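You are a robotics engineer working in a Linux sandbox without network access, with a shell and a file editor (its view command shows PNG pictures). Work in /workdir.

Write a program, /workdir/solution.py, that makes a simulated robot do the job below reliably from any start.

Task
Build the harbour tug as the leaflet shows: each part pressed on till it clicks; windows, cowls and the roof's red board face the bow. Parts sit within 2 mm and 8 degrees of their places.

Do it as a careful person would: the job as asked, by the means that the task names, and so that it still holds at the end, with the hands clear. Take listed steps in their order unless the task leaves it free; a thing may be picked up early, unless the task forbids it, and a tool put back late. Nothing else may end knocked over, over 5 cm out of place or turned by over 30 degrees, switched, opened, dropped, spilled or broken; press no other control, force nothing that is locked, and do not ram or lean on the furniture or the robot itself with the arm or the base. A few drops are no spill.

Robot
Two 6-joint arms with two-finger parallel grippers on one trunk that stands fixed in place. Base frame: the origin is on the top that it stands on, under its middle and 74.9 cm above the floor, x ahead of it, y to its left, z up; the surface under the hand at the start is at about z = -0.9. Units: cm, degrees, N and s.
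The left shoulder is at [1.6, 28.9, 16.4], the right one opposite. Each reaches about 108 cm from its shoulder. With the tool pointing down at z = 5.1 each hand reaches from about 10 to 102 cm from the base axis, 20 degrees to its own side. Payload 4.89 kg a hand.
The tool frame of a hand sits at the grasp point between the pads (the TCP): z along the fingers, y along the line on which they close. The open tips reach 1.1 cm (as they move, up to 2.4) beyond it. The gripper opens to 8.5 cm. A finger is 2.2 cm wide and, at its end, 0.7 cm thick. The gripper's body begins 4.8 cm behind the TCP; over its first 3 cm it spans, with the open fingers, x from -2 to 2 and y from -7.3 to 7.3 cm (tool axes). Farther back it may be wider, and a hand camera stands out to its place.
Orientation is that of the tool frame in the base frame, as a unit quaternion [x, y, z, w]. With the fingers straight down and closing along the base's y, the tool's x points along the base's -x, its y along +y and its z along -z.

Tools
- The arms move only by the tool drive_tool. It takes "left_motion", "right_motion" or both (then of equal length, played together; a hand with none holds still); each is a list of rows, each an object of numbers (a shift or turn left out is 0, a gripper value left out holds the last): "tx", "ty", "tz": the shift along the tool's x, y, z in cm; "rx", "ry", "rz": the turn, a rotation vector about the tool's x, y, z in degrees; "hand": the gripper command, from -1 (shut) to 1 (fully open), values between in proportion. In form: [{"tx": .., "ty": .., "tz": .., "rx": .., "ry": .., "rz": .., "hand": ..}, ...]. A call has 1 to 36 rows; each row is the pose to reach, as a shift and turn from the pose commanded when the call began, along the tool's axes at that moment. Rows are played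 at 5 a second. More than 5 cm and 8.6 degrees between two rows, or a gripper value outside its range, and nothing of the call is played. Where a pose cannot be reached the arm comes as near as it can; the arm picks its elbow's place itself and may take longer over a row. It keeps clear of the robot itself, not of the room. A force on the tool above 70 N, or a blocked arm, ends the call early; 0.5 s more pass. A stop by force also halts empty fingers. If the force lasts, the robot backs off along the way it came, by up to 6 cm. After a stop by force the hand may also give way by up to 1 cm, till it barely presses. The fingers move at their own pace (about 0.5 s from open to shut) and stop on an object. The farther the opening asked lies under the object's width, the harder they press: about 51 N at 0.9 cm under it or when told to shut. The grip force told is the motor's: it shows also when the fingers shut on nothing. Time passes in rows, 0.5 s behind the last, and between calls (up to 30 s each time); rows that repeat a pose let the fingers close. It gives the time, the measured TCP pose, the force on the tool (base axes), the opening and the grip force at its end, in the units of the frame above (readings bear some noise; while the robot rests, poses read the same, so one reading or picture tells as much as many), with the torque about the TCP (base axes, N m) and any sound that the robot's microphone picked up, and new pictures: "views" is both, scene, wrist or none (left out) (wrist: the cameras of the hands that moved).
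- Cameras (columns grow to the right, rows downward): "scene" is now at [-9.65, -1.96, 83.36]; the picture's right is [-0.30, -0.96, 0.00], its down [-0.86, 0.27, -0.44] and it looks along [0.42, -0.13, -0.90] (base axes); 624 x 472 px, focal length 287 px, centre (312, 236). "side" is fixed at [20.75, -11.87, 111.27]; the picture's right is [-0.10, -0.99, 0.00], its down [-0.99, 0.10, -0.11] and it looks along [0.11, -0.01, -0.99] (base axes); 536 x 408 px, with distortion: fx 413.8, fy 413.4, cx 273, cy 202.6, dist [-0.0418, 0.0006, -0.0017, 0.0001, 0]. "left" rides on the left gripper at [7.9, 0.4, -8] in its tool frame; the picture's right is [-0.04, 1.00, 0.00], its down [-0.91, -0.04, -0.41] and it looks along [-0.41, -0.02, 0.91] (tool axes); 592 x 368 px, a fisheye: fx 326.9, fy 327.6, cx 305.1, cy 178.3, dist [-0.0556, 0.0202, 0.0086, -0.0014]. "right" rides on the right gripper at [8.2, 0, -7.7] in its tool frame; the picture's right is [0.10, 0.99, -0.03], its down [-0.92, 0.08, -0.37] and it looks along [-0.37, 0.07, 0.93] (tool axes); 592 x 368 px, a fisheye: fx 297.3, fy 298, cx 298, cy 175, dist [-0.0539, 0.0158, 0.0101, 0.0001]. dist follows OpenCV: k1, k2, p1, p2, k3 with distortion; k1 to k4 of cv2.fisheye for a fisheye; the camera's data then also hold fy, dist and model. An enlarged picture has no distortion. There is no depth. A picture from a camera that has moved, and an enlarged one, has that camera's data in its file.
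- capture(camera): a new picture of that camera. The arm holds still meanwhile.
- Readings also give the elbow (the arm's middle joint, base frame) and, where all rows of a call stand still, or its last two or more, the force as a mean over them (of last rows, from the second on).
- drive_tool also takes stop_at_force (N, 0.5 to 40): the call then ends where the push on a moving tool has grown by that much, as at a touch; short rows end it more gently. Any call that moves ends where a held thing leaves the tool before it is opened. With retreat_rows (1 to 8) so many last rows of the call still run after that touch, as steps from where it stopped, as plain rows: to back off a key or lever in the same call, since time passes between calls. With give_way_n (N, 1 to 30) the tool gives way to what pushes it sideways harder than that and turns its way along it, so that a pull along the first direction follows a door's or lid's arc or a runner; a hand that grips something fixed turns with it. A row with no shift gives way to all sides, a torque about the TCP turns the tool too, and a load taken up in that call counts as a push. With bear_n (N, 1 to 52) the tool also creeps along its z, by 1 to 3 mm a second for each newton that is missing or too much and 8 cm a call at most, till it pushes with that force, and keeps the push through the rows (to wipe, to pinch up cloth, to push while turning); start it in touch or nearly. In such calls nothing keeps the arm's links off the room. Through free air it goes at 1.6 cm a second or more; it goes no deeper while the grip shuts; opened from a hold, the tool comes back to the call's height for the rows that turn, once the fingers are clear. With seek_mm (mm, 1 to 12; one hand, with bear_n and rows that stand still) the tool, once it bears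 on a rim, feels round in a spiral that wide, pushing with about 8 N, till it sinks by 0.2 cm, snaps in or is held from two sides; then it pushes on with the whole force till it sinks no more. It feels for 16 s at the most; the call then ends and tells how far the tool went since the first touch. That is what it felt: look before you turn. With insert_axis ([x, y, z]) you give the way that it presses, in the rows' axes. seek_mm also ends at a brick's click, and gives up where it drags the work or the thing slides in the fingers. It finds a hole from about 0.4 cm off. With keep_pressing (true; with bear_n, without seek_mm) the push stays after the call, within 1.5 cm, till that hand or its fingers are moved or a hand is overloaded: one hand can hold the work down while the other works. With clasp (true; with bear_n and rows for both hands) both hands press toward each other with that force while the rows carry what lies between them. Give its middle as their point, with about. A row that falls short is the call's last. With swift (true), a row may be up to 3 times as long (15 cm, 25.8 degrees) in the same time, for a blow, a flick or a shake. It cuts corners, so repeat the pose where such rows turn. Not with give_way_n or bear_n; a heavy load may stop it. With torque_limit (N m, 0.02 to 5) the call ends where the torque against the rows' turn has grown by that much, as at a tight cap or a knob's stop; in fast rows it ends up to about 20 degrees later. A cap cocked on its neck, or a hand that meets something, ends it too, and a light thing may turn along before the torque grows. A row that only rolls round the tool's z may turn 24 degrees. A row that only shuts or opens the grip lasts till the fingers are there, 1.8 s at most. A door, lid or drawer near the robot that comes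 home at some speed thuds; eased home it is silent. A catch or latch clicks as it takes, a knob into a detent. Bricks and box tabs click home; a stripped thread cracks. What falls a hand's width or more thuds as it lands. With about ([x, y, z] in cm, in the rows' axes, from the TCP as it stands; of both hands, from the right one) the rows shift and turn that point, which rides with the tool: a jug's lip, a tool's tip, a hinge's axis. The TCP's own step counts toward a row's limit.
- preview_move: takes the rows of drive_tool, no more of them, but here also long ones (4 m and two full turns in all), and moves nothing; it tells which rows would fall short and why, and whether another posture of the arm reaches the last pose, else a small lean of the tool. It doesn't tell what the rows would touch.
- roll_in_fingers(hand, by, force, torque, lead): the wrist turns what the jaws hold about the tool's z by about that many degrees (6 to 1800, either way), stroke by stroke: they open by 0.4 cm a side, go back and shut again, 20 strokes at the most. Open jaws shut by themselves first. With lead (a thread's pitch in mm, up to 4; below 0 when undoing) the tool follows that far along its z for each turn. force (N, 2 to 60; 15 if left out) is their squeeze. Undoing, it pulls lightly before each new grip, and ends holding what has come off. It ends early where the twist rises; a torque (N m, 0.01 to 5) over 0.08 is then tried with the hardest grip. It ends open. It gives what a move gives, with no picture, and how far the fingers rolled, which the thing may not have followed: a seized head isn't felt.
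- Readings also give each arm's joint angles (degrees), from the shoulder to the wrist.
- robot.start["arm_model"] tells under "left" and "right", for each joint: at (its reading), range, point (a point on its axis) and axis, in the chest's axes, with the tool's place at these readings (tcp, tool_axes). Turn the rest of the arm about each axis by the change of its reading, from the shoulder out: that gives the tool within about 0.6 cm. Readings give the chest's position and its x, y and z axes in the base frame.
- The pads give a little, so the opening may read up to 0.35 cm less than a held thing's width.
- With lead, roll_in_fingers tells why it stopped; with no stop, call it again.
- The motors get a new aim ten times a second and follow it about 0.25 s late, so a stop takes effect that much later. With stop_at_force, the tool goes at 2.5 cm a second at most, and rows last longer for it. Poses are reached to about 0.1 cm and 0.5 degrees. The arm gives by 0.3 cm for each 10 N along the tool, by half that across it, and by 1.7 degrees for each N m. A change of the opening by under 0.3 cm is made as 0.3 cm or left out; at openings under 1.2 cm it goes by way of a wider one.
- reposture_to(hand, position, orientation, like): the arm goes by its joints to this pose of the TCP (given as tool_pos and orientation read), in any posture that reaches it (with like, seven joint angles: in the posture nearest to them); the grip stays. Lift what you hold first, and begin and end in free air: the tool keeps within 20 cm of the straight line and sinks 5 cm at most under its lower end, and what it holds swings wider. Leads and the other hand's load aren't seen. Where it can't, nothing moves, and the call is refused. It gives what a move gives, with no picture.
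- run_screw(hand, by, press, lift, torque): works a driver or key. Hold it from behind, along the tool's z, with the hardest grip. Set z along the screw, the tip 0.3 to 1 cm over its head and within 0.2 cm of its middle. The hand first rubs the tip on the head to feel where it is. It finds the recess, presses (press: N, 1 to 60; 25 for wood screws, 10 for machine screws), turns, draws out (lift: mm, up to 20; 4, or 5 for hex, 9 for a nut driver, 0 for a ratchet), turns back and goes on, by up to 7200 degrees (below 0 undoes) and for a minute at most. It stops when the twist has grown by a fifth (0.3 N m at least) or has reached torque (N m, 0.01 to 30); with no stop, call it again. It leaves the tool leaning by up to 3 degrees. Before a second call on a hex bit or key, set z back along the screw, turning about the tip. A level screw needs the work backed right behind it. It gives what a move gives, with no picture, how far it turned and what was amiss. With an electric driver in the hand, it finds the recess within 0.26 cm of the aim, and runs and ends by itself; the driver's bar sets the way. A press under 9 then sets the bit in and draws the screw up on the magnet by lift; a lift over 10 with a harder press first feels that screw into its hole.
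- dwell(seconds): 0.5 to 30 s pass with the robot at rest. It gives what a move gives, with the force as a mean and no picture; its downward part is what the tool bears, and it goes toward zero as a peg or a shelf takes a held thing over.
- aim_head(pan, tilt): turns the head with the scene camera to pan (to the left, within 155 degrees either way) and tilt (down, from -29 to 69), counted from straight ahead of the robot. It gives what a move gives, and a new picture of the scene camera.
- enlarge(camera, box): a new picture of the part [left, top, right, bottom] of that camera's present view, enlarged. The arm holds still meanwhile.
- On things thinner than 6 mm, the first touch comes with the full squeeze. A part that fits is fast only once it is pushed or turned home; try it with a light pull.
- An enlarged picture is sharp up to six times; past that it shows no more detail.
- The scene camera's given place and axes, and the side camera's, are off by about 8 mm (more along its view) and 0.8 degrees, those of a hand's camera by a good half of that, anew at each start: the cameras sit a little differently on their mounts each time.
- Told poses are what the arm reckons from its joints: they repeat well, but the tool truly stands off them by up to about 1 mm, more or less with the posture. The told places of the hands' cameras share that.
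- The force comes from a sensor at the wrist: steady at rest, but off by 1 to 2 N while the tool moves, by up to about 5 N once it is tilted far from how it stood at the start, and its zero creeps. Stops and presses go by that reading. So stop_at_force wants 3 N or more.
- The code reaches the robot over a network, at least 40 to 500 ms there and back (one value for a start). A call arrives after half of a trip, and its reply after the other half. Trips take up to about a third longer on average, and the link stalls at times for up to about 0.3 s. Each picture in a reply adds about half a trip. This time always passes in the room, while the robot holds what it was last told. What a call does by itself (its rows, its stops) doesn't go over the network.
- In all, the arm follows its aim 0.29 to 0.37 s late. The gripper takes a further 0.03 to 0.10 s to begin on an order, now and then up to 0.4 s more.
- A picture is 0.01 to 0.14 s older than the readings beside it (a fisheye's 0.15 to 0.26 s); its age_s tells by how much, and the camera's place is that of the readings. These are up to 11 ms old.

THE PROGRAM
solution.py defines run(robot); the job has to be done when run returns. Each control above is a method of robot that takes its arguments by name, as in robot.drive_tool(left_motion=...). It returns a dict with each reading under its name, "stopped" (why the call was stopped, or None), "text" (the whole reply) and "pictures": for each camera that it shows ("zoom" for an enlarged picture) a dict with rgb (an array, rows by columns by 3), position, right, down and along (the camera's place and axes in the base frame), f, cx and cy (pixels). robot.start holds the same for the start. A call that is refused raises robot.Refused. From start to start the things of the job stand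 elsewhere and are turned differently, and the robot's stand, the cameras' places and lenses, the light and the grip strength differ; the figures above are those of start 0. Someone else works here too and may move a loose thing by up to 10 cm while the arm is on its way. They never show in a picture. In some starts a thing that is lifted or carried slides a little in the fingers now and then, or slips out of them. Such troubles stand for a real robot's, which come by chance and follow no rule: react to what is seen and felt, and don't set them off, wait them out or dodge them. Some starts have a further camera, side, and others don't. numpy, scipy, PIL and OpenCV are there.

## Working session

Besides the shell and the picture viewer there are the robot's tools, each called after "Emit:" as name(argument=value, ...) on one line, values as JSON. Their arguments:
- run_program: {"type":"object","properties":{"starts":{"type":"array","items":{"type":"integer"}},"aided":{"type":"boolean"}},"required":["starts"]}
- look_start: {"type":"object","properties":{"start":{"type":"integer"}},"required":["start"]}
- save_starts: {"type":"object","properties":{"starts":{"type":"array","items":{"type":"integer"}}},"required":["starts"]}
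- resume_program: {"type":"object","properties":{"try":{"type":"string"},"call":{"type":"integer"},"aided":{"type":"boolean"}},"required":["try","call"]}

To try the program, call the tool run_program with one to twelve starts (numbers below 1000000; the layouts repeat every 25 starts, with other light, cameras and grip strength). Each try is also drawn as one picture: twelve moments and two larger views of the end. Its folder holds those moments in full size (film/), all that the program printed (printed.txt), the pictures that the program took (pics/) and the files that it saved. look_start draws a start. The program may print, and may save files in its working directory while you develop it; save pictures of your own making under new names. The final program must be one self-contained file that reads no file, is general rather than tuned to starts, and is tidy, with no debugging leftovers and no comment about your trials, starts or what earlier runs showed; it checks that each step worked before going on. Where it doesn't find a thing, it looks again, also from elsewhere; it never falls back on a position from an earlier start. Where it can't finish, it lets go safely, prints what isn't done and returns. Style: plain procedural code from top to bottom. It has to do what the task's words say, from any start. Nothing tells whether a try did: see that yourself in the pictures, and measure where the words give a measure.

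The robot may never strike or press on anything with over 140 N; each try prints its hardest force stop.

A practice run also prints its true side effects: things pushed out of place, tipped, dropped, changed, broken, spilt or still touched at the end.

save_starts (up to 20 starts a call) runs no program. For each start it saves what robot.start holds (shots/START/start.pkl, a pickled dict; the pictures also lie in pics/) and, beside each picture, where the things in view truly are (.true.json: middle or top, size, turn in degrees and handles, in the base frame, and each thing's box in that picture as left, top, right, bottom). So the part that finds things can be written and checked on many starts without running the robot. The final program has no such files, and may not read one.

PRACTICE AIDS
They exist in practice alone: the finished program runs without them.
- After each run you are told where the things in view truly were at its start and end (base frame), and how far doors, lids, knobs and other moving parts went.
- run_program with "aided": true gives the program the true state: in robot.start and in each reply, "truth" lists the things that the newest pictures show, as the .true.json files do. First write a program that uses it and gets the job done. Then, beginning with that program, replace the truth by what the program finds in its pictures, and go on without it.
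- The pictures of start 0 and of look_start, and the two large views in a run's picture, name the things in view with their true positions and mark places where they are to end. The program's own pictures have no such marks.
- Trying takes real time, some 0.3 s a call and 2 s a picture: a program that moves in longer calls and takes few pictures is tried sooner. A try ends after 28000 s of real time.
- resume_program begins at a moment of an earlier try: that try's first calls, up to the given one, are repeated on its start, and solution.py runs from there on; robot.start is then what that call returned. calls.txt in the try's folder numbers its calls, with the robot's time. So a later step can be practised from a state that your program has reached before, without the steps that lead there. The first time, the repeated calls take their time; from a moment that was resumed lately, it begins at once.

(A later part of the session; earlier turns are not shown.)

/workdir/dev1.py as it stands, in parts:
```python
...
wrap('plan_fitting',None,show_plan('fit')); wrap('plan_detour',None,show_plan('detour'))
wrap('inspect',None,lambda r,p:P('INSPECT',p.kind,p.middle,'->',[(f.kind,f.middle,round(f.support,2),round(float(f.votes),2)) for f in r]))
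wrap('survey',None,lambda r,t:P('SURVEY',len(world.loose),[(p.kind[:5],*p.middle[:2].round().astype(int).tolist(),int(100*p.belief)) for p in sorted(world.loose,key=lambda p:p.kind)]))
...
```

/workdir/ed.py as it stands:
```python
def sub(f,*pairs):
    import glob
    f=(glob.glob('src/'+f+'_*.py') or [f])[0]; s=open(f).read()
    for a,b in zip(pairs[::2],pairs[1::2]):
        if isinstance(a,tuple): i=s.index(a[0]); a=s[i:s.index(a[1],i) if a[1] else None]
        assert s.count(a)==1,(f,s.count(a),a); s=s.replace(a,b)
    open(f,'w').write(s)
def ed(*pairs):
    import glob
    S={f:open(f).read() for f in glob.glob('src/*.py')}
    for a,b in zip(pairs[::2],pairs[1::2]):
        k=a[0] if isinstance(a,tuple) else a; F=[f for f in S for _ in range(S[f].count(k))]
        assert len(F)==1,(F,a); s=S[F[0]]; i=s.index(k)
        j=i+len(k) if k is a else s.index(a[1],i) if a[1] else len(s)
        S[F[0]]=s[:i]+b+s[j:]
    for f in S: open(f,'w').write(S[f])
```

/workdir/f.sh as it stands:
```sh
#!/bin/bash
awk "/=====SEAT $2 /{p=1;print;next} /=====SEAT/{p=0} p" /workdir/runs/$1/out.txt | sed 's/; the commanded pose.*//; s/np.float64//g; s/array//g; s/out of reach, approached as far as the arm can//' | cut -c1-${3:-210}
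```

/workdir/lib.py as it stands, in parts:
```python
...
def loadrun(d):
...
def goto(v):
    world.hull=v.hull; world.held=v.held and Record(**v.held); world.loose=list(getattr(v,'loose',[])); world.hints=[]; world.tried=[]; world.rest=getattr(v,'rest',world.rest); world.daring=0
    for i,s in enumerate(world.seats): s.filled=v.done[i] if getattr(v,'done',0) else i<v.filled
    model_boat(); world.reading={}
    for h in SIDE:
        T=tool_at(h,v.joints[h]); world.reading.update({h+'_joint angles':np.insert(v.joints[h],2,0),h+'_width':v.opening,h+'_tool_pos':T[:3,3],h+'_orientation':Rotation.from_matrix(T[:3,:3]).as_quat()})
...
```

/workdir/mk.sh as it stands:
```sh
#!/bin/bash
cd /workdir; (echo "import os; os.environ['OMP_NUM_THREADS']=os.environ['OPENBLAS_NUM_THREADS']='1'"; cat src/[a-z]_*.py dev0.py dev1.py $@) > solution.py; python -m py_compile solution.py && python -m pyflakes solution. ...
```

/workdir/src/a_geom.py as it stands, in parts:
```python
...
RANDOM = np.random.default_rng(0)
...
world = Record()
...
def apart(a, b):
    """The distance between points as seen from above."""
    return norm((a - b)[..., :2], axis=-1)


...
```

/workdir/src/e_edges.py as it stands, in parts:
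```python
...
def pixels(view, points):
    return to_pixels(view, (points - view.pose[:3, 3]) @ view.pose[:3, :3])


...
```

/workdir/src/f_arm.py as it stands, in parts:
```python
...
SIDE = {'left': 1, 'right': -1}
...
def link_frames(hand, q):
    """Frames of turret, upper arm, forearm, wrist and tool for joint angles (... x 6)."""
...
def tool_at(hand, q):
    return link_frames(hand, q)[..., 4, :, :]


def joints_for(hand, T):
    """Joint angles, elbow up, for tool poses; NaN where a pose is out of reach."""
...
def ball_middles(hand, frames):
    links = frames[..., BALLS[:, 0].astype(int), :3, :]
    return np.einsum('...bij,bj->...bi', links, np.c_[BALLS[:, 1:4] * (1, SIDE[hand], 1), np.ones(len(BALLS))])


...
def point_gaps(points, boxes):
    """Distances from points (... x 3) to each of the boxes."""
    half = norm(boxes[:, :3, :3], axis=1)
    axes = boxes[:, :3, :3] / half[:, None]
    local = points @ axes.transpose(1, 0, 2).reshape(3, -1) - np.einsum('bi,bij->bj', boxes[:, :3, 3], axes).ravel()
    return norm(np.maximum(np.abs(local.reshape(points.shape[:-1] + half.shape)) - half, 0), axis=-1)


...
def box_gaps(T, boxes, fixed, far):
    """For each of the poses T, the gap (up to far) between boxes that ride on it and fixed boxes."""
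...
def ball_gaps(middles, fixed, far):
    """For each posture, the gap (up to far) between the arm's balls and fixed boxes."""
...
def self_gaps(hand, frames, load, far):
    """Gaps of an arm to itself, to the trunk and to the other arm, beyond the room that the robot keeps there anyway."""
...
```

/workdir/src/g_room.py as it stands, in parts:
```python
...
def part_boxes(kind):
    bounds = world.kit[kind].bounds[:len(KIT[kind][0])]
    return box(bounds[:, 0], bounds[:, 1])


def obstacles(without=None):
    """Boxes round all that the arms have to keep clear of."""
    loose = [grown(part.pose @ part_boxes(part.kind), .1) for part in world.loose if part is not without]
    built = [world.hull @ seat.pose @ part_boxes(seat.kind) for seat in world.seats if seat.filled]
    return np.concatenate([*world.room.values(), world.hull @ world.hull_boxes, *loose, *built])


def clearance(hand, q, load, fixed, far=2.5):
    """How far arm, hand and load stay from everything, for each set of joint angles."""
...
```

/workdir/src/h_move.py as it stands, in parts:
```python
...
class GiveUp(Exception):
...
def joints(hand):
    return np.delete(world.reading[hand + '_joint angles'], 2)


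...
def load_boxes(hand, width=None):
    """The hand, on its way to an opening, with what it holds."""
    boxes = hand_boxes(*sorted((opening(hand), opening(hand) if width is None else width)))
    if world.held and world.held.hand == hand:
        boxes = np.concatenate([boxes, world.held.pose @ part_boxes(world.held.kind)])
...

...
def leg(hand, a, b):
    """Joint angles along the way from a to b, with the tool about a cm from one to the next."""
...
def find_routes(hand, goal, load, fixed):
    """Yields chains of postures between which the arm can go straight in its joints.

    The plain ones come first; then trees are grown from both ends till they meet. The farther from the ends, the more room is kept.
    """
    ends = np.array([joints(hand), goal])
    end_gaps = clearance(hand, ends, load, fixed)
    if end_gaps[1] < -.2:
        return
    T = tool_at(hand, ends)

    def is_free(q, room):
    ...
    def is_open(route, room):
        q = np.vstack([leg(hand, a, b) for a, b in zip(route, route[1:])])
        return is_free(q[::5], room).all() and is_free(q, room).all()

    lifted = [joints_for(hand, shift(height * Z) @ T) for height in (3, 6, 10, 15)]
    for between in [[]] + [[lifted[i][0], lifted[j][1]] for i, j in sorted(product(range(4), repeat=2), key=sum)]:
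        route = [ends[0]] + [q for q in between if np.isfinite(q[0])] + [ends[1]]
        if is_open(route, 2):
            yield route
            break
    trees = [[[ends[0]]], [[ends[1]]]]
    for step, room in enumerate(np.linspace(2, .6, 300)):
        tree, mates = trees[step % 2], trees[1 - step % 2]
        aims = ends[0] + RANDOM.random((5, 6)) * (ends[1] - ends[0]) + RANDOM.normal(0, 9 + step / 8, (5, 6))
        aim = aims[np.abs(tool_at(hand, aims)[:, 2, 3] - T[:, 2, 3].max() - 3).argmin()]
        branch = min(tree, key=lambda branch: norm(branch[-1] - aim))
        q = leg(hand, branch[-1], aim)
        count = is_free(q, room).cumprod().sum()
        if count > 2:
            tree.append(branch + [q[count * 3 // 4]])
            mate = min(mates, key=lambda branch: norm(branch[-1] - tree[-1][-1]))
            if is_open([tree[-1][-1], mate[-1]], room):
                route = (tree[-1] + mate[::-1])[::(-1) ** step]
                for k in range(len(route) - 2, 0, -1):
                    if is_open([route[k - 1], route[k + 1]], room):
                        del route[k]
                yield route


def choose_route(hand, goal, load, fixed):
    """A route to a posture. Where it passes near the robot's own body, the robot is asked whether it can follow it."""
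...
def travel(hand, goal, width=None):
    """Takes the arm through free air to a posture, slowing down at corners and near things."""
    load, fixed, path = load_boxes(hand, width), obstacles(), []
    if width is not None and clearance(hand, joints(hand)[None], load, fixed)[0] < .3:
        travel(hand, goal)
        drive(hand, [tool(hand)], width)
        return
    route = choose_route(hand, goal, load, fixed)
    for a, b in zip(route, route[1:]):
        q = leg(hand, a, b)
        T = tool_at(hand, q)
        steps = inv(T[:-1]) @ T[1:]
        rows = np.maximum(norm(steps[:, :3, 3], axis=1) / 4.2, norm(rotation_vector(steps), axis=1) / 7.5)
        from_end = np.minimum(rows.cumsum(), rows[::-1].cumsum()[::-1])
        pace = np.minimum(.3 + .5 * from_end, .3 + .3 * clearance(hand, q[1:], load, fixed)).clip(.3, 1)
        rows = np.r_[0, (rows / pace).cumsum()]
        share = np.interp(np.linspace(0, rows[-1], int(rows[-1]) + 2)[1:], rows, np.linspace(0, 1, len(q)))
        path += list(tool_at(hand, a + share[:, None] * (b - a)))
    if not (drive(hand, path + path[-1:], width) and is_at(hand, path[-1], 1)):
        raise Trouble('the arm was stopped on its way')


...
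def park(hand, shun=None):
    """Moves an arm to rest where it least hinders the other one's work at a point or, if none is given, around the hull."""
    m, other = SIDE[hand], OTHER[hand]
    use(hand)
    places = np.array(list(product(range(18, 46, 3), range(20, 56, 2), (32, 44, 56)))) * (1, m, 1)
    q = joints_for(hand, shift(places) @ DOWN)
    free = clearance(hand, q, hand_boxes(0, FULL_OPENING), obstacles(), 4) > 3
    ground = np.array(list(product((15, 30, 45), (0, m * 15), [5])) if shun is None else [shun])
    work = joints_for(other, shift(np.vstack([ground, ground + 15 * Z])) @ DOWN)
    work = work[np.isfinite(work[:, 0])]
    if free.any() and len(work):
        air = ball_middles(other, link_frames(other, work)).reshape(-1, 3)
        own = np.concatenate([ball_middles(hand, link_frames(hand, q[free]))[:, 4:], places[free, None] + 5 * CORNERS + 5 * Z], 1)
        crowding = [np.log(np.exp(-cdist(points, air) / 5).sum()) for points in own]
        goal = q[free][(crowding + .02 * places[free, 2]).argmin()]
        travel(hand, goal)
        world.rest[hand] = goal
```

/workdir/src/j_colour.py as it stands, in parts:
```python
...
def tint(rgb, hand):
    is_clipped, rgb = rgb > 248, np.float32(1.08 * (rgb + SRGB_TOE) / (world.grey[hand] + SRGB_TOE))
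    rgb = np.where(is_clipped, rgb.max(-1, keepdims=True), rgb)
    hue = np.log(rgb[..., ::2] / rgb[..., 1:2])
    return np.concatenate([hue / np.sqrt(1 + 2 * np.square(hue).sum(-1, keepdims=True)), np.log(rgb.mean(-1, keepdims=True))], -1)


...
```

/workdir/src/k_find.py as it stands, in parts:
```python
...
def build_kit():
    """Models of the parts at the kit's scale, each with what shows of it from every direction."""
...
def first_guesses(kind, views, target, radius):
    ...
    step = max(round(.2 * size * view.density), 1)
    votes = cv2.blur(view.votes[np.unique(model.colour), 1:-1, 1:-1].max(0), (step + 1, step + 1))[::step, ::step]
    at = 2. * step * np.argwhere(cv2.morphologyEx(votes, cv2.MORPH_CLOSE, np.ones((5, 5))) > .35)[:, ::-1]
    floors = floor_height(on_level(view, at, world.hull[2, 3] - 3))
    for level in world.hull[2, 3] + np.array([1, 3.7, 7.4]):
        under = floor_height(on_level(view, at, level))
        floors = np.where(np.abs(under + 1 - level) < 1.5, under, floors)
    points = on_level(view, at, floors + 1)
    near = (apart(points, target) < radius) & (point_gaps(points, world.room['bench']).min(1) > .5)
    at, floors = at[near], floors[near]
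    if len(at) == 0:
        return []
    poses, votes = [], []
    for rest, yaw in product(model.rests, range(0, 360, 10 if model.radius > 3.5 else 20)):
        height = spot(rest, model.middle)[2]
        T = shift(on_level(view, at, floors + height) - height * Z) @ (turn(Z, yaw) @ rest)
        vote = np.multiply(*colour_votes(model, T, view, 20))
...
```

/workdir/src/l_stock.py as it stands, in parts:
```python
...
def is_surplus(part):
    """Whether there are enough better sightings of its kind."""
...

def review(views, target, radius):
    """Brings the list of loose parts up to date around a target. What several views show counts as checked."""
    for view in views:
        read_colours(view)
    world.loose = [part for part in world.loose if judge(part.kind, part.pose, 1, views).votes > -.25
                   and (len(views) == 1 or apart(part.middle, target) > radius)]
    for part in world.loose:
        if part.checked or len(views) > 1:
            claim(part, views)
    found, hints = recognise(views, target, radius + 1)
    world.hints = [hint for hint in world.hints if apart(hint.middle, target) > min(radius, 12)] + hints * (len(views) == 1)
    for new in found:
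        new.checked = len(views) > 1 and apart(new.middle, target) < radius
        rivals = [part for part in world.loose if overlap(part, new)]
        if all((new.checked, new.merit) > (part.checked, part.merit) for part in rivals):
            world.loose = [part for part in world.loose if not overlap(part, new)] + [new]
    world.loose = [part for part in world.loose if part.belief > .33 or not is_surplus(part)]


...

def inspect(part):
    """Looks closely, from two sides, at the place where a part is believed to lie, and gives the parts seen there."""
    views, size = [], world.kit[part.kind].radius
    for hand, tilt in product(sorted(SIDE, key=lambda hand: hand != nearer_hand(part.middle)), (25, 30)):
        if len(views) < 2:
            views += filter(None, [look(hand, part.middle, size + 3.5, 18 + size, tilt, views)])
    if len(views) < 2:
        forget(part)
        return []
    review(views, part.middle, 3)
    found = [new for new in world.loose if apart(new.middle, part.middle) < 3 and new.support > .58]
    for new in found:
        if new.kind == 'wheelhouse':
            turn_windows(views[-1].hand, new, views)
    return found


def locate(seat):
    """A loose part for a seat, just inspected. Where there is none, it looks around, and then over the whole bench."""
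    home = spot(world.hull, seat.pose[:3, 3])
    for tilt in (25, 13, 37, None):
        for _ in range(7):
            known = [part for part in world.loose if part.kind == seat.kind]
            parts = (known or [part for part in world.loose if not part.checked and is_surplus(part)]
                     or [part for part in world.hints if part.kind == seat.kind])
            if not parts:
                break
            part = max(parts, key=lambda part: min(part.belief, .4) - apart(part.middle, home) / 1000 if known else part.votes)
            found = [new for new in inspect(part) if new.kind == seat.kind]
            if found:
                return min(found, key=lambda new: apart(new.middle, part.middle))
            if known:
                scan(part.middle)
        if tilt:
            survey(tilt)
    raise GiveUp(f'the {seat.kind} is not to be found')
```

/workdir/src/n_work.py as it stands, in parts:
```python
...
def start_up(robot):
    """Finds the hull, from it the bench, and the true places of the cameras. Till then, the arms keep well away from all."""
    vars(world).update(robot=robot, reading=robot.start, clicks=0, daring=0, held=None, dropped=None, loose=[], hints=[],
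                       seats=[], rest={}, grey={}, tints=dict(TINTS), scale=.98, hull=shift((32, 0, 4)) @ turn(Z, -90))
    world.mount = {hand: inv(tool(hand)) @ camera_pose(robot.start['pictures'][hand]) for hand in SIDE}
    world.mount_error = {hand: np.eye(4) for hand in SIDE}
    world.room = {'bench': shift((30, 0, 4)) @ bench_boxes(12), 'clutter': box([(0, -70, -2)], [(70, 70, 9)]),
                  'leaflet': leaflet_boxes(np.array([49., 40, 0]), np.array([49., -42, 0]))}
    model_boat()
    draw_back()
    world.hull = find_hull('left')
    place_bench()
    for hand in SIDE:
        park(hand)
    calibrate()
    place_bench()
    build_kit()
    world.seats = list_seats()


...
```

```bash
cd /workdir && export OMP_NUM_THREADS=1; rm -f pics/a.png; python t27.py 022_start102 "[(21.1,5.6,6.1)]" 223 245 6 4;  python t26.py "[('022_start102',[[223],[236],[237]])]" | sed 's/np.float64//g'
```

```text
022_start102 [223] 1 [('life raft', [-0.8, -4.6, 1.1], (0.71), 0.27, 4), ('cowl', [-5.0, 12.1, -3.6], (0.54), 0.3, 86)] HINTS [('roof', [3.0, 15.0, -3.0], 0.32), ('roof', [4.0, 14.0, -1.0], 0.39), ('roof', [1.0, 14.0, -2.0], 0.23), ('cowl', [1.0, 15.0, -4.0], 0.32), ('cowl', [2.0, 14.0, -2.0], 0.23), ('cowl', [5.0, 14.0, -2.0], 0.2), ('cowl', [5.0, 14.0, -4.0], 0.15), ('life raft', [2.0, 15.0, -3.0], 0.12)]
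022_start102 [236] 2 [('life raft', [-0.8, -4.7, 1.1], (0.7), 0.31, 2)] HINTS [('deckhouse', [-2.0, -39.0, -3.0], 0.21), ('roof', [-5.0, -39.0, -4.0], 0.29), ('roof', [-6.0, -38.0, -4.0], 0.27), ('roof', [-8.0, -38.0, -4.0], 0.18), ('roof', [-6.0, -37.0, -2.0], 0.29), ('roof', [-4.0, -37.0, -2.0], 0.25), ('roof', [-3.0, -39.0, -4.0], 0.14), ('cowl', [-8.0, -38.0, -4.0], 0.03), ('cowl', [-7.0, -38.0, -4.0], -0.06), ('cowl', [-5.0, -38.0, -4.0], -0.06), ('cowl', [-4.0, -39.0, -4.0], -0.13), ('cowl', [-4.0, -37.0, -4.0], 0.05), ('cowl', [-4.0, -38.0, -3.0], -0.03), ('life raft', [-6.0, -38.0, -4.0], 0.01), ('life raft', [-8.0, -37.0, -4.0], 0.04), ('life raft', [-2.0, -38.0, -4.0], 0.13), ('life raft', [-4.0, -38.0, -4.0], 0.01)]
022_start102 [237] 4 [('hatch', [12.2, 16.0, -3.4], (0.55), 0.58, 146)] HINTS [('deckhouse', [0.0, 16.0, -2.0], 0.38), ('deckhouse', [-4.0, 14.0, 3.0], 0.35), ('deckhouse', [-4.0, 18.0, -3.0], 0.26), ('roof', [-4.0, 17.0, -3.0], 0.68), ('roof', [-3.0, 16.0, -3.0], 0.65), ('roof', [-4.0, 15.0, -3.0], 0.62), ('roof', [-3.0, 14.0, -3.0], 0.57), ('roof', [-5.0, 15.0, -2.0], 0.73), ('roof', [-6.0, 15.0, -3.0], 0.39), ('life raft', [-4.0, 14.0, -3.0], 0.36), ('cowl', [-5.0, 18.0, -4.0], 0.36), ('cowl', [-4.0, 18.0, -3.0], 0.22), ('cowl', [-5.0, 16.0, -3.0], 0.22), ('life raft', [-6.0, 16.0, -4.0], 0.35), ('hatch', [-4.0, 15.0, -2.0], 0.34), ('life raft', [-3.0, 16.0, -3.0], 0.52), ('cowl', [-3.0, 17.0, -4.0], 0.0), ('life raft', [-4.0, 17.0, -3.0], 0.48), ('cowl', [-5.0, 15.0, -4.0], 0.16), ('life raft', [-5.0, 15.0, -3.0], 0.35), ('cowl', [-4.0, 14.0, -4.0], 0.21), ('hatch', [-5.0, 15.0, -3.0], 0.3), ('life raft', [-4.0, 19.0, -3.0], 0.21), ('beacon', [-5.0, 15.0, -3.0], 0.31), ('beacon', [-4.0, 15.0, -3.0], 0.33), ('beacon', [-3.0, 17.0, -4.0], 0.26),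 ('beacon', [-5.0, 16.0, -3.0], 0.27), ('beacon', [2.0, 16.0, -3.0], 0.3)]
```

View /workdir/pics/a.png

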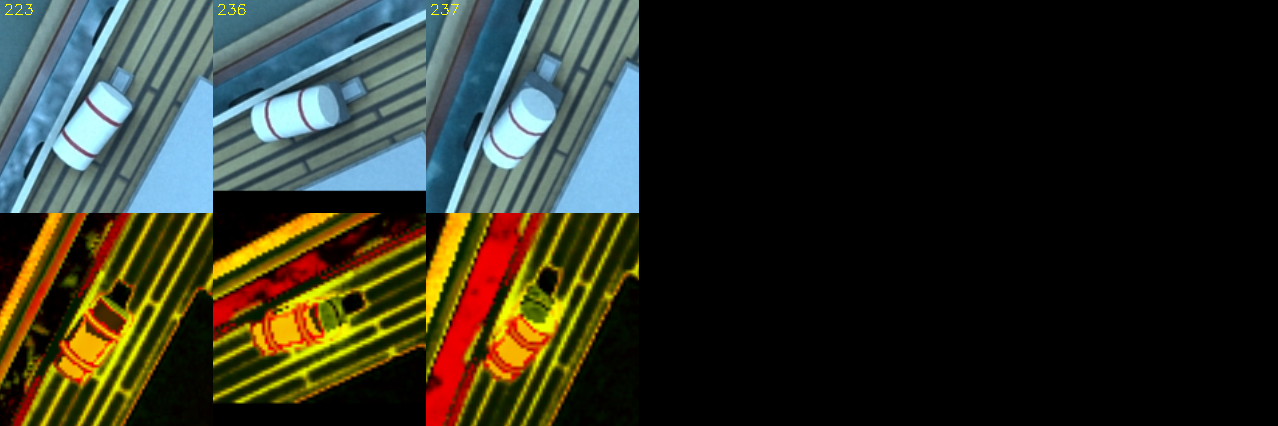

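```bash
cd /workdir && cat > /tmp/t.py <<'EOF'
import sys; sys.path.insert(0,'/workdir')
from lib import *
V=loadrun('runs/022_start102'); build_kit(); 
for n in (223,237):
    v=V[n]; c=pixels(v,np.array([21.1,4.8,6.6])).astype(int); print(v.rgb[c[1]-9:c[1]+9:3,c[0]])
goto(V[246]); h='right'
q=leg(h,joints(h),world.rest[h])[::4]; load=load_boxes(h); fr=link_frames(h,q)
print(np.c_[q,fr[:,4,:3,3],box_gaps(fr[:,4],load,obstacles(),9),ball_gaps(ball_middles(h,fr),obstacles(),9),self_gaps(h,fr,load,9),norm(joints_for(h,fr[:,4])-q,axis=1)].round(1))
for _ in range(3):
    t=time.time(); R=list(islice(find_routes(h,world.rest[h],load,obstacles()),2)); print([tool_at(h,np.array(r))[:,:3,3].round().tolist() for r in R],time.time()-t)
EOF
export OMP_NUM_THREADS=1; python /tmp/t.py; grep -c preview runs/022_start102/calls.txt; sed -n 700,715p runs/022_start102/calls.txt | cut -c1-200
```

```text
[[216 255 255]
 [190 250 250]
 [198 255 255]
 [193 255 254]
 [196 255 255]
 [196 255 255]]
[[191 254 255]
 [189 253 252]
 [218 249 255]
 [140 141 166]
 [193 253 255]
 [192 255 255]]
[[115.2   7.4 121.4  94.3  96.8  30.1 -16.6 -18.7   8.5   5.8   3.6   0.8   0. ]
 [109.3   5.2 119.1  91.6  96.4  28.7 -14.5 -15.6  11.    8.4   4.8  -0.7   0. ]
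 [103.4   3.  116.8  88.9  96.1  27.2 -12.1 -12.9  13.6   9.    5.9  -1.6   0. ]
 [ 97.5   0.8 114.4  86.2  95.7  25.8  -9.2 -10.6  16.3   9.    6.1  -5.3   0. ]
 [ 91.5  -1.4 112.1  83.5  95.4  24.3  -6.   -8.8  19.    9.    6.1  -5.5   0. ]
 [ 85.6  -3.6 109.8  80.8  95.   22.9  -2.7  -7.6  21.8   9.    4.9  -5.5   0. ]
 [ 79.7  -5.8 107.5  78.1  94.7  21.5   0.8  -6.9  24.7   9.    3.4  -5.5   0. ]
 [ 73.8  -8.  105.1  75.4  94.3  20.    4.2  -6.8  27.5   9.    2.1  -4.1   0. ]
 [ 67.9 -10.2 102.8  72.6  93.9  18.6   7.5  -7.2  30.3   9.    0.8  -1.    0. ]
 [ 62.  -12.4 100.5  69.9  93.6  17.2  10.6  -8.1  33.1   9.   -0.2   1.8   0. ]
 [ 56.  -14.6  98.2  67.2  93.2  15.7  13.4  -9.5  35.9   9.   -1.    4.9   0. ]
 [ 50.1 -16.8  95.8  64.5  92.9  14.3  15.8 -11.3  38.6   9.   -1.4   7.8   0. ]
 [ 44.2 -19.   93.5  61.8  92.5  12.8  17.7 -13.4  41.3   9.   -1.6   9.    0. ]
 [ 38.3 -21.2  91.2  59.1  92.1  11.4  19.2 -15.6  43.8   9.   -1.5   9.    0. ]
 [ 32.4 -23.4  88.9  56.4  91.8  10.   20.2 -18.   46.2   9.   -0.9   9.    0. ]
 [ 26.5 -25.6  86.6  53.7  91.4   8.5  20.7 -20.4  48.5   9.   -0.    9.    0. ]
 [ 20.5 -27.8  84.2  51.   91.1   7.1  20.7 -22.7  50.6   9.    1.2   8.6   0. ]
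 [ 14.6 -30.   81.9  48.3  90.7   5.7  20.2 -24.8  52.6   9.    2.8   8.2   0. ]
 [  8.7 -32.2  79.6  45.6  90.4   4.2  19.3 -26.6  54.4   9.    4.8   7.8   0. ]
 [  2.8 -34.4  77.3  42.9  90.    2.8  18.  -28.   56.    9.    7.    7.4   0. ]]
[] 2.99013352394104
[] 2.913011312484741
[] 2.843186855316162
119
700 1733.0 s enlarge
701 1735.9 s drive_tool
702 1736.1 s enlarge
703 1771.0 s drive_tool
704 1779.2 s preview_move
705 1787.2 s drive_tool
706 1791.3 s drive_tool
707 1791.4 s enlarge
708 1792.1 s preview_move
709 1796.2 s drive_tool
710 1796.4 s enlarge
711 1826.6 s preview_move
712 1831.1 s drive_tool
713 1831.2 s enlarge
714 1834.2 s drive_tool
715 1834.3 s enlarge
```

```bash
cd /workdir && cat > /tmp/e.py <<'EOF'
import sys; sys.path.insert(0,'/workdir')
from ed import *
ed(("    trees = [[[ends[0]]], [[ends[1]]]]","            mate = min(mates"),'''    trees = [[[ends[0]]], [[ends[1]]]]
    for step, room in enumerate(np.linspace(2, -.5, 500).clip(.6)):
        tree, mates = trees[step % 2], trees[1 - step % 2]
        for q in world.trail[hand][:-12:-1] if step % 100 == 50 else []:
            branch = trees[0][0] if q is world.trail[hand][-1] else trees[0][-1]
            tree += [branch + [q]] * is_open([branch[-1], q], .6)
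        around = ends[0] + RANDOM.random((5, 6)) * (ends[1] - ends[0]) if step % 4 < 2 else tree[RANDOM.integers(len(tree))][-1]
        aims = around + RANDOM.normal(0, min(9 + step / 8, 25), (5, 6))
        aim = aims[np.abs(tool_at(hand, aims)[:, 2, 3] - min(T[:, 2, 3].max() + 3, 30)).argmin()]
        branch = min(tree, key=lambda branch: norm(branch[-1] - aim))
        q = leg(hand, branch[-1], aim)
        count = is_free(q, room).cumprod().sum()
        if count > 2:
            tree.append(branch + [q[count * 3 // 4]])
''',
"        return is_free(q[::5], room).all() and is_free(q, room).all()","        return bool(is_free(q[::5], room).all() and is_free(q, room).all())",
'''then trees are grown from both ends till they meet. The farther from the ends, the more room is kept.''','''then trees are grown from both ends, and back along the way that the arm came, till they
    meet. The farther from the ends, the more room is kept.''',
'''    route = choose_route(hand, goal, load, fixed)
''','''    route = choose_route(hand, goal, load, fixed)
    world.trail[hand] += route[1:]
''',
"seats=[], rest={}, grey={},","seats=[], rest={}, trail={hand: [] for hand in SIDE}, grey={},",
"range(20, 56, 2), (32, 44, 56))))","range(20, 56, 2), [32] if shun is None else (32, 44, 56))))",
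"    rgb = np.where(is_clipped, rgb.max(-1, keepdims=True), rgb)\n","    rgb = np.where(is_clipped, rgb.max(-1, keepdims=True), rgb)\n",
"np.log(rgb.mean(-1, keepdims=True))], -1)","np.log(rgb.mean(-1, keepdims=True).clip(0, 1.4))], -1)",
"rgb > 248","rgb > 245",
"(point_gaps(points, world.room['bench']).min(1) > .5)","(point_gaps(points, world.room['bench']).min(1) > .5) & (points[:, 0] > -5)",
)
EOF
python /tmp/e.py; sed -i "s/world.daring=0$/world.daring=0; world.trail={h:[] for h in SIDE}/" lib.py; cat > t33.py <<'EOF'
from lib import *
import lib
lib.travel=lambda h,g,w=None: print(h,tool_at(h,g)[:3,3].round(),g.round(),end=' | ')
lib.use=lambda h:None
for d in sys.argv[1:]:
    V=loadrun(d); build_kit(); goto(V[20]); 
    for h in SIDE: park(h)
    rest=dict(world.rest); out=[]
    for v in V[13::3]+V[246:247]:
        goto(v); world.rest=rest; h=v.hand; t=time.time(); R=next(find_routes(h,rest[h],load_boxes(h),obstacles()),None); t=time.time()-t
        if R is None or t>.6: out.append((v.n,round(t,1),R and len(R),clearance(h,joints(h)[None],load_boxes(h),obstacles()).round(1)[0]))
    print(d,len(V)//3,str(out).replace('np.float64',''),flush=True)
EOF
export OMP_NUM_THREADS=1; python t33.py runs/022* runs/021_start101 runs/021_start111 runs/020_start57
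```

```text
left [45. 44. 32.] [-23. -17. 108.  91.  90. -23.] | right [ 30. -40.  32.] [-29. -42. 120.  78.  90. -29.] | runs/022_start102 147 [(73, 3.8, 4, (2.5)), (94, 5.0, None, (2.5)), (175, 2.2, 4, (2.5)), (196, 2.0, 5, (2.5)), (246, 5.6, None, (2.3))]
left [45. 44. 32.] [-23. -17. 108.  91.  90. -23.] | right [ 45. -44.  32.] [-23. -17. 108.  91.  90. -23.] | runs/022_start103 7 []
left [45. 44. 32.] [-23. -17. 108.  91.  90. -23.] | right [ 27. -36.  32.] [-22. -46. 121.  75.  90. -22.] | runs/021_start101 37 []
left [45. 44. 32.] [-23. -17. 108.  91.  90. -23.] | right [ 21. -32.  32.] [-14. -54. 122.  68.  90. -14.] | runs/021_start111 54 [(52, 0.9, 4, (2.5)), (127, 0.6, 3, (2.3))]
left [45. 44. 32.] [-23. -17. 108.  91.  90. -23.] | right [ 45. -44.  32.] [-23. -17. 108.  91.  90. -23.] | runs/020_start57 41 []
```

```bash
cd /workdir && cat > /tmp/e.py <<'EOF'
import sys; sys.path.insert(0,'/workdir')
from ed import *
ed(("        for q in world.trail[hand][:-12:-1] if step","        around = ends"),"",
"    trees = [[[ends[0]]], [[ends[1]]]]\n",'''    trees = [[[ends[0]]], [[ends[1]]]]
    for q in world.trail[hand][:-9:-1]:
        if is_open([trees[0][-1][-1], q], 1):
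            trees[0].append(trees[0][-1] + [q])
''',
"def inspect(part):","def inspect(part, least_support):",
"new.support > .58]","new.support > least_support]",
("        for _ in range(7):\n            known","            if found:"),'''        for least_support in np.linspace(.58, .48, 7):
            known = [part for part in world.loose if part.kind == seat.kind]
            parts = (known or [part for part in world.loose if not part.checked and is_surplus(part)]
                     or [hint for hint in world.hints if hint.kind == seat.kind and not is_explained(hint)])
            if not parts:
                break
            part = max(parts, key=lambda part: min(part.belief, .4) - apart(part.middle, home) / 1000 if known else part.votes)
            found = [new for new in inspect(part, least_support) if new.kind == seat.kind]
''',
"def review(views, target, radius):",'''def is_explained(hint):
    """Whether a hint lies on a part that is known well."""
    return any(point_gaps(hint.middle, part.pose @ part_boxes(part.kind)).min() < .8 for part in world.loose if part.belief > .45)


def review(views, target, radius):''')
EOF
python /tmp/e.py; ./mk.sh
```

```text
(no output)
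```

Emit:
run_program(starts=[100,101])

```text
start 100: the program crashed; ended at 213 s after 81 calls; force stops 0; side effects: none; picture: runs/023_start100/film.png
truly, at the start (base frame, cm): deckhouse middle [45.8, -10.0, 1.6], turned 90.0 degrees; towing winch middle [44.0, 1.2, 1.5], turned -19.0 degrees; engine hatch middle [44.8, -21.5, 0.9], turned -90.0 degrees; lifeboat middle [16.0, 23.3, 0.2], turned -96.0 degrees; anchor windlass middle [41.8, -44.5, 0.9], turned 127.0 degrees; wheelhouse middle [18.6, -52.6, 0.7], turned 163.0 degrees; wheelhouse roof middle [48.1, -38.4, 0.8], turned 2.0 degrees; signal mast middle [55.9, 19.3, -0.4], turned 80.0 degrees; roof beacon middle [30.5, -48.5, 0.7], turned -158.0 degrees; smokestack middle [43.8, 30.2, 1.4], turned -85.0 degrees; smokestack crown middle [31.6, 28.2, 0.6], turned 159.0 degrees; bollard middle [20.8, 32.7, -0.2], turned -64.0 degrees; bollard middle [27.5, 20.8, 0.7], turned -72.0 degrees; bollard middle [49.8, -33.4, 0.7], turned -179.0 degrees; life raft middle [33.8, 19.6, 0.7], turned 85.0 degrees; life raft middle [25.1, -48.7, 0.7], turned 45.0 degrees
truly, at the end (base frame, cm): deckhouse middle [45.8, -10.0, 1.6], turned 90.0 degrees; towing winch middle [44.0, 1.2, 1.5], turned -19.0 degrees; engine hatch middle [44.8, -21.5, 0.9], turned -90.0 degrees; lifeboat middle [16.0, 23.3, 0.2], turned -96.0 degrees; anchor windlass middle [41.8, -44.5, 0.9], turned 127.0 degrees; wheelhouse middle [18.6, -52.6, 0.7], turned 163.0 degrees; wheelhouse roof middle [48.1, -38.4, 0.8], turned 2.0 degrees; signal mast middle [55.9, 19.3, -0.4], turned 80.0 degrees; roof beacon middle [30.3, -48.5, 0.7], turned 174.0 degrees; smokestack middle [43.7, 30.0, 1.4], turned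 -117.0 degrees; smokestack crown middle [31.6, 28.2, 0.6], turned 159.0 degrees; bollard middle [20.8, 32.7, -0.2], turned -64.0 degrees; bollard middle [27.5, 20.8, 0.7], turned -72.0 degrees; bollard middle [49.8, -33.4, 0.7], turned -179.0 degrees; life raft middle [33.8, 19.6, 0.7], turned 85.0 degrees; life raft middle [25.1, -48.7, 0.7], turned 45.0 degrees
Traceback (most recent call last):
  File "solution.py", line 2210, in run
    _run(Spy(robot))
    ~~~~^^^^^^^^^^^^
  File "solution.py", line 2118, in run
    fill(seat)
    ~~~~^^^^^^
  File "solution.py", line 2172, in wrapped
    try: r=f(*a,**k)
           ~^^^^^^^^
  File "solution.py", line 2060, in fill
    part, is_in_doubt = locate(seat), False
                        ~~~~~~^^^^^^
  File "solution.py", line 2172, in wrapped
    try: r=f(*a,**k)
           ~^^^^^^^^
  File "solution.py", line 1545, in locate
    found = [new for new in inspect(part, least_support) if new.kind == seat.kind]
                            ~~~~~~~^^^^^^^^^^^^^^^^^^^^^
  File "solution.py", line 2176, in wrapped
    if after: after(r,*a,**k)
              ~~~~~^^^^^^^^^^
TypeError: <lambda>() takes 2 positional arguments but 3 were given

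start 101: the program crashed; ended at 214 s after 85 calls; force stops 0; side effects: none; picture: runs/023_start101/film.png
truly, at the start (base frame, cm): deckhouse middle [43.4, 3.4, 1.9], turned 93.0 degrees; towing winch middle [44.9, 33.6, 1.8], turned 170.0 degrees; engine hatch middle [40.1, -8.0, 1.2], turned 19.0 degrees; lifeboat middle [55.7, 34.8, 0.5], turned 158.0 degrees; anchor windlass middle [22.1, -39.7, 0.3], turned 80.0 degrees; wheelhouse middle [25.3, -20.9, 1.9], turned -117.0 degrees; wheelhouse roof middle [32.0, -47.2, 0.3], turned -52.0 degrees; signal mast middle [39.6, 37.5, 0.8], turned 32.0 degrees; roof beacon middle [23.7, -32.1, 1.0], turned -57.0 degrees; smokestack middle [22.1, 34.0, 1.8], turned -85.0 degrees; smokestack crown middle [50.4, 51.2, 0.1], turned 98.0 degrees; bollard middle [17.1, 46.2, 0.1], turned 51.0 degrees; bollard middle [47.7, 29.4, 1.0], turned 26.0 degrees; bollard middle [42.2, -28.7, 1.0], turned -126.0 degrees; life raft middle [40.8, 21.7, 1.0], turned -62.0 degrees; life raft middle [29.7, -38.6, 0.1], turned -58.0 degrees
truly, at the end (base frame, cm): deckhouse middle [43.4, 3.4, 1.9], turned 93.0 degrees; towing winch middle [44.9, 33.6, 1.8], turned 170.0 degrees; engine hatch middle [40.1, -8.0, 1.2], turned 19.0 degrees; lifeboat middle [55.7, 34.8, 0.5], turned 158.0 degrees; anchor windlass middle [22.1, -39.7, 0.3], turned 80.0 degrees; wheelhouse middle [25.3, -20.9, 1.9], turned -117.0 degrees; wheelhouse roof middle [32.0, -47.2, 0.3], turned -52.0 degrees; signal mast middle [39.6, 37.5, 0.8], turned 32.0 degrees; roof beacon middle [23.9, -32.0, 1.0], turned 17.0 degrees; smokestack middle [22.3, 34.0, 1.8], turned 0.0 degrees; smokestack crown middle [50.4, 51.2, 0.1],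 turned 98.0 degrees; bollard middle [17.1, 46.2, 0.1], turned 51.0 degrees; bollard middle [47.7, 29.4, 1.0], turned 26.0 degrees; bollard middle [42.2, -28.7, 1.0], turned -126.0 degrees; life raft middle [40.8, 21.7, 1.0], turned -62.0 degrees; life raft middle [29.7, -38.6, 0.1], turned -58.0 degrees
Traceback (most recent call last):
  File "solution.py", line 2210, in run
    _run(Spy(robot))
    ~~~~^^^^^^^^^^^^
  File "solution.py", line 2118, in run
    fill(seat)
    ~~~~^^^^^^
  File "solution.py", line 2172, in wrapped
    try: r=f(*a,**k)
           ~^^^^^^^^
  File "solution.py", line 2060, in fill
    part, is_in_doubt = locate(seat), False
                        ~~~~~~^^^^^^
  File "solution.py", line 2172, in wrapped
    try: r=f(*a,**k)
           ~^^^^^^^^
  File "solution.py", line 1545, in locate
    found = [new for new in inspect(part, least_support) if new.kind == seat.kind]
                            ~~~~~~~^^^^^^^^^^^^^^^^^^^^^
  File "solution.py", line 2176, in wrapped
    if after: after(r,*a,**k)
              ~~~~~^^^^^^^^^^
TypeError: <lambda>() takes 2 positional arguments but 3 were given
```

```bash
cd /workdir && sed -i "s/wrap('inspect',None,lambda r,p:/wrap('inspect',None,lambda r,p,*a:/" dev1.py && ./mk.sh
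```

```text
(no output)
```

Emit:
run_program(starts=[100,101,103,106])

```text
start 100: the program ran to its end; ended at 1665 s after 826 calls; force stops 0; side effects: none; picture: runs/024_start100/film.png
truly, at the start (base frame, cm): deckhouse middle [45.8, -10.0, 1.6], turned 90.0 degrees; towing winch middle [44.0, 1.2, 1.5], turned -19.0 degrees; engine hatch middle [44.8, -21.5, 0.9], turned -90.0 degrees; lifeboat middle [16.0, 23.3, 0.2], turned -96.0 degrees; anchor windlass middle [41.8, -44.5, 0.9], turned 127.0 degrees; wheelhouse middle [18.6, -52.6, 0.7], turned 163.0 degrees; wheelhouse roof middle [48.1, -38.4, 0.8], turned 2.0 degrees; signal mast middle [55.9, 19.3, -0.4], turned 80.0 degrees; roof beacon middle [30.5, -48.5, 0.7], turned -158.0 degrees; smokestack middle [43.8, 30.2, 1.4], turned -85.0 degrees; smokestack crown middle [31.6, 28.2, 0.6], turned 159.0 degrees; bollard middle [20.8, 32.7, -0.2], turned -64.0 degrees; bollard middle [27.5, 20.8, 0.7], turned -72.0 degrees; bollard middle [49.8, -33.4, 0.7], turned -179.0 degrees; life raft middle [33.8, 19.6, 0.7], turned 85.0 degrees; life raft middle [25.1, -48.7, 0.7], turned 45.0 degrees
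truly, at the end (base frame, cm): deckhouse middle [31.3, -12.1, 5.9], turned -90.0 degrees; towing winch middle [31.2, -2.0, 5.6], turned -90.0 degrees; engine hatch middle [31.2, 2.4, 5.0], turned 91.0 degrees; lifeboat middle [31.2, 2.4, 6.5], turned 91.0 degrees; anchor windlass middle [31.4, -22.3, 5.3], turned -90.0 degrees; wheelhouse middle [31.3, -16.6, 8.6], turned -90.0 degrees; wheelhouse roof middle [31.3, -16.6, 10.6], turned -90.0 degrees; signal mast middle [31.3, -15.1, 14.9], turned 88.0 degrees; roof beacon middle [31.3, -18.1, 11.9], turned -19.0 degrees; smokestack middle [31.3, -10.9, 9.2], turned 105.0 degrees; smokestack crown middle [31.3, -10.9, 11.5], turned 172.0 degrees; bollard middle [29.3, 6.3, 5.2], turned -147.0 degrees; bollard middle [33.0, 6.4, 5.2], turned -51.0 degrees; bollard middle [31.4, -25.9, 5.2], turned -10.0 degrees; life raft middle [35.7, -7.7, 5.3], turned 91.0 degrees; life raft middle [26.9, -7.7, 5.3], turned -89.0 degrees
Trying again: something is in the way of grasping the windlass.
Trying again: something is in the way of grasping the windlass.
Trying again: the lifeboat is no longer where it was.
Trying again: the arm has no free way.
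Trying again: the arm has no free way.
Trying again: the wheelhouse slipped out of the fingers.
Trying again: the arm has no free way.
Trying again: the mast has not clicked home.
Trying again: the mast has not clicked home.
The tug is built.

start 101: the program ran to its end; ended at 2064 s after 797 calls; force stops 0; side effects: none; picture: runs/024_start101/film.png
truly, at the start (base frame, cm): deckhouse middle [43.4, 3.4, 1.9], turned 93.0 degrees; towing winch middle [44.9, 33.6, 1.8], turned 170.0 degrees; engine hatch middle [40.1, -8.0, 1.2], turned 19.0 degrees; lifeboat middle [55.7, 34.8, 0.5], turned 158.0 degrees; anchor windlass middle [22.1, -39.7, 0.3], turned 80.0 degrees; wheelhouse middle [25.3, -20.9, 1.9], turned -117.0 degrees; wheelhouse roof middle [32.0, -47.2, 0.3], turned -52.0 degrees; signal mast middle [39.6, 37.5, 0.8], turned 32.0 degrees; roof beacon middle [23.7, -32.1, 1.0], turned -57.0 degrees; smokestack middle [22.1, 34.0, 1.8], turned -85.0 degrees; smokestack crown middle [50.4, 51.2, 0.1], turned 98.0 degrees; bollard middle [17.1, 46.2, 0.1], turned 51.0 degrees; bollard middle [47.7, 29.4, 1.0], turned 26.0 degrees; bollard middle [42.2, -28.7, 1.0], turned -126.0 degrees; life raft middle [40.8, 21.7, 1.0], turned -62.0 degrees; life raft middle [29.7, -38.6, 0.1], turned -58.0 degrees
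truly, at the end (base frame, cm): deckhouse middle [28.1, 3.3, 6.0], turned -93.0 degrees; towing winch middle [28.6, 13.2, 5.9], turned 87.0 degrees; engine hatch middle [28.8, 17.5, 5.3], turned 87.0 degrees; lifeboat middle [28.8, 17.5, 6.7], turned 87.0 degrees; anchor windlass middle [27.5, -6.7, 5.6], turned 87.0 degrees; wheelhouse middle [25.3, -20.8, 1.9], turned -117.0 degrees; wheelhouse roof middle [32.0, -47.2, 0.3], turned -52.0 degrees; signal mast middle [39.7, 37.6, 0.8], turned 32.0 degrees; roof beacon middle [23.9, -32.0, 1.0], turned 17.0 degrees; smokestack middle [22.4, 34.0, 1.8], turned 0.0 degrees; smokestack crown middle [50.4, 51.2, 0.1], turned 98.0 degrees; bollard middle [27.2, 21.4, 5.5], turned 178.0 degrees; bollard middle [30.8, 21.3, 5.5], turned 168.0 degrees; bollard middle [27.4, -10.1, 5.5], turned -12.0 degrees; life raft middle [32.6, 7.4, 5.5], turned 87.0 degrees; life raft middle [24.0, 7.8, 5.5], turned -93.0 degrees
Trying again: the arm has no free way.
Trying again: the arm has no free way.
Trying again: the arm has no free way.
Trying again: the arm has no free way.
Trying again: the arm has no free way.
Trying again: the arm has no free way.
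Trying again: the arm has no free way.
Trying again: the arm has no free way.
Trying again: the cowl does not stand on its peg.
Not finished: the cowl is not to be found. Not fitted: cowl, red light, green light, wheelhouse, smokestack, roof, crown, mast, beacon.

start 103: the program ran to its end; ended at 2201 s after 940 calls; force stops 0; side effects: none; picture: runs/024_start103/film.png
truly, at the start (base frame, cm): deckhouse middle [43.0, -2.4, 2.2], turned 77.0 degrees; towing winch middle [48.7, 27.6, 2.0], turned 51.0 degrees; engine hatch middle [41.2, -14.3, 1.4], turned 91.0 degrees; lifeboat middle [54.2, 42.7, 0.8], turned 149.0 degrees; anchor windlass middle [47.8, -39.2, 0.6], turned -6.0 degrees; wheelhouse middle [34.5, -47.6, 1.9], turned 100.0 degrees; wheelhouse roof middle [21.5, -29.5, 1.3], turned -127.0 degrees; signal mast middle [39.3, 20.8, 1.0], turned -152.0 degrees; roof beacon middle [42.9, -48.2, 0.4], turned -179.0 degrees; smokestack middle [36.5, 43.6, 1.2], turned -150.0 degrees; smokestack crown middle [35.0, 37.5, 1.2], turned -95.0 degrees; bollard middle [47.7, 16.5, 1.2], turned 44.0 degrees; bollard middle [30.1, 35.4, 1.2], turned -89.0 degrees; bollard middle [27.7, -40.6, 1.2], turned -24.0 degrees; life raft middle [25.5, 40.5, 1.2], turned -124.0 degrees; life raft middle [14.5, -24.8, 0.4], turned -127.0 degrees
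truly, at the end (base frame, cm): deckhouse middle [28.1, -4.5, 6.3], turned -95.0 degrees; towing winch middle [28.9, 5.6, 6.2], turned -95.0 degrees; engine hatch middle [29.2, 10.1, 5.6], turned -94.0 degrees; lifeboat middle [29.2, 10.1, 7.1], turned -95.0 degrees; anchor windlass middle [27.3, -14.7, 5.9], turned 85.0 degrees; wheelhouse middle [27.7, -9.0, 9.1], turned -94.0 degrees; wheelhouse roof middle [27.7, -9.0, 11.0], turned -94.0 degrees; signal mast middle [27.8, -7.5, 15.4], turned 85.0 degrees; roof beacon middle [27.6, -10.5, 12.4], turned -111.0 degrees; smokestack middle [28.2, -3.3, 9.7], turned -107.0 degrees; smokestack crown middle [28.2, -3.3, 12.0], turned -91.0 degrees; bollard middle [31.4, 13.8, 5.8], turned 137.0 degrees; bollard middle [27.7, 14.1, 5.8], turned -172.0 degrees; bollard middle [27.0, -18.2, 5.8], turned -18.0 degrees; life raft middle [24.0, 0.3, 5.8], turned -95.0 degrees; life raft middle [32.9, -0.4, 5.8], turned -95.0 degrees
Trying again: the arm has no free way.
Trying again: the life raft slipped out of the fingers.
Trying again: the arm has no free way.
Trying again: the arm has no free way.
Trying again: the life raft slipped out of the fingers.
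Trying again: the fingers did not close on the mast.
The tug is built.

start 106: the program ran to its end; ended at 1685 s after 764 calls; force stops 0; side effects: none; picture: runs/024_start106/film.png
truly, at the start (base frame, cm): deckhouse middle [42.7, -1.5, 1.7], turned 80.0 degrees; towing winch middle [39.9, 30.9, 1.6], turned -17.0 degrees; engine hatch middle [43.7, -15.5, 1.0], turned 66.0 degrees; lifeboat middle [60.7, 30.6, 0.3], turned 110.0 degrees; anchor windlass middle [20.4, -31.4, 0.6], turned -178.0 degrees; wheelhouse middle [26.5, -41.2, 1.7], turned 54.0 degrees; wheelhouse roof middle [41.8, -48.6, 0.6], turned 26.0 degrees; signal mast middle [31.6, 19.9, 0.6], turned -28.0 degrees; roof beacon middle [19.0, -37.4, -0.1], turned 139.0 degrees; smokestack middle [37.5, 43.1, 0.7], turned -53.0 degrees; smokestack crown middle [22.8, 20.9, 0.7], turned 13.0 degrees; bollard middle [43.9, 16.5, 0.8], turned 42.0 degrees; bollard middle [36.9, -28.2, 0.8], turned -163.0 degrees; bollard middle [39.7, -30.3, 0.8], turned 11.0 degrees; life raft middle [28.3, 35.1, 0.8], turned -138.0 degrees; life raft middle [25.3, -50.7, -0.1], turned 98.0 degrees
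truly, at the end (base frame, cm): deckhouse middle [29.6, -5.7, 5.7], turned -89.0 degrees; towing winch middle [29.3, 4.0, 5.5], turned 92.0 degrees; engine hatch middle [29.2, 8.2, 5.0], turned -89.0 degrees; lifeboat middle [29.2, 8.2, 6.4], turned -89.0 degrees; anchor windlass middle [29.8, -15.4, 5.2], turned -89.0 degrees; wheelhouse middle [29.6, -10.0, 8.3], turned -89.0 degrees; wheelhouse roof middle [29.6, -10.0, 10.1], turned -89.0 degrees; signal mast middle [29.6, -8.6, 14.3], turned 91.0 degrees; roof beacon middle [29.7, -11.4, 11.4], turned -91.0 degrees; smokestack middle [29.5, -4.5, 8.9], turned -92.0 degrees; smokestack crown middle [29.5, -4.5, 11.1], turned 36.0 degrees; bollard middle [30.9, 12.0, 5.1], turned -77.0 degrees; bollard middle [27.4, 11.9, 5.1], turned 87.0 degrees; bollard middle [29.8, -18.8, 5.1], turned 14.0 degrees; life raft middle [33.7, -1.3, 5.2], turned -89.0 degrees; life raft middle [25.2, -1.5, 5.2], turned -89.0 degrees
Trying again: the arm has no free way.
Trying again: the arm has no free way.
Trying again: the arm has no free way.
The tug is built.
```

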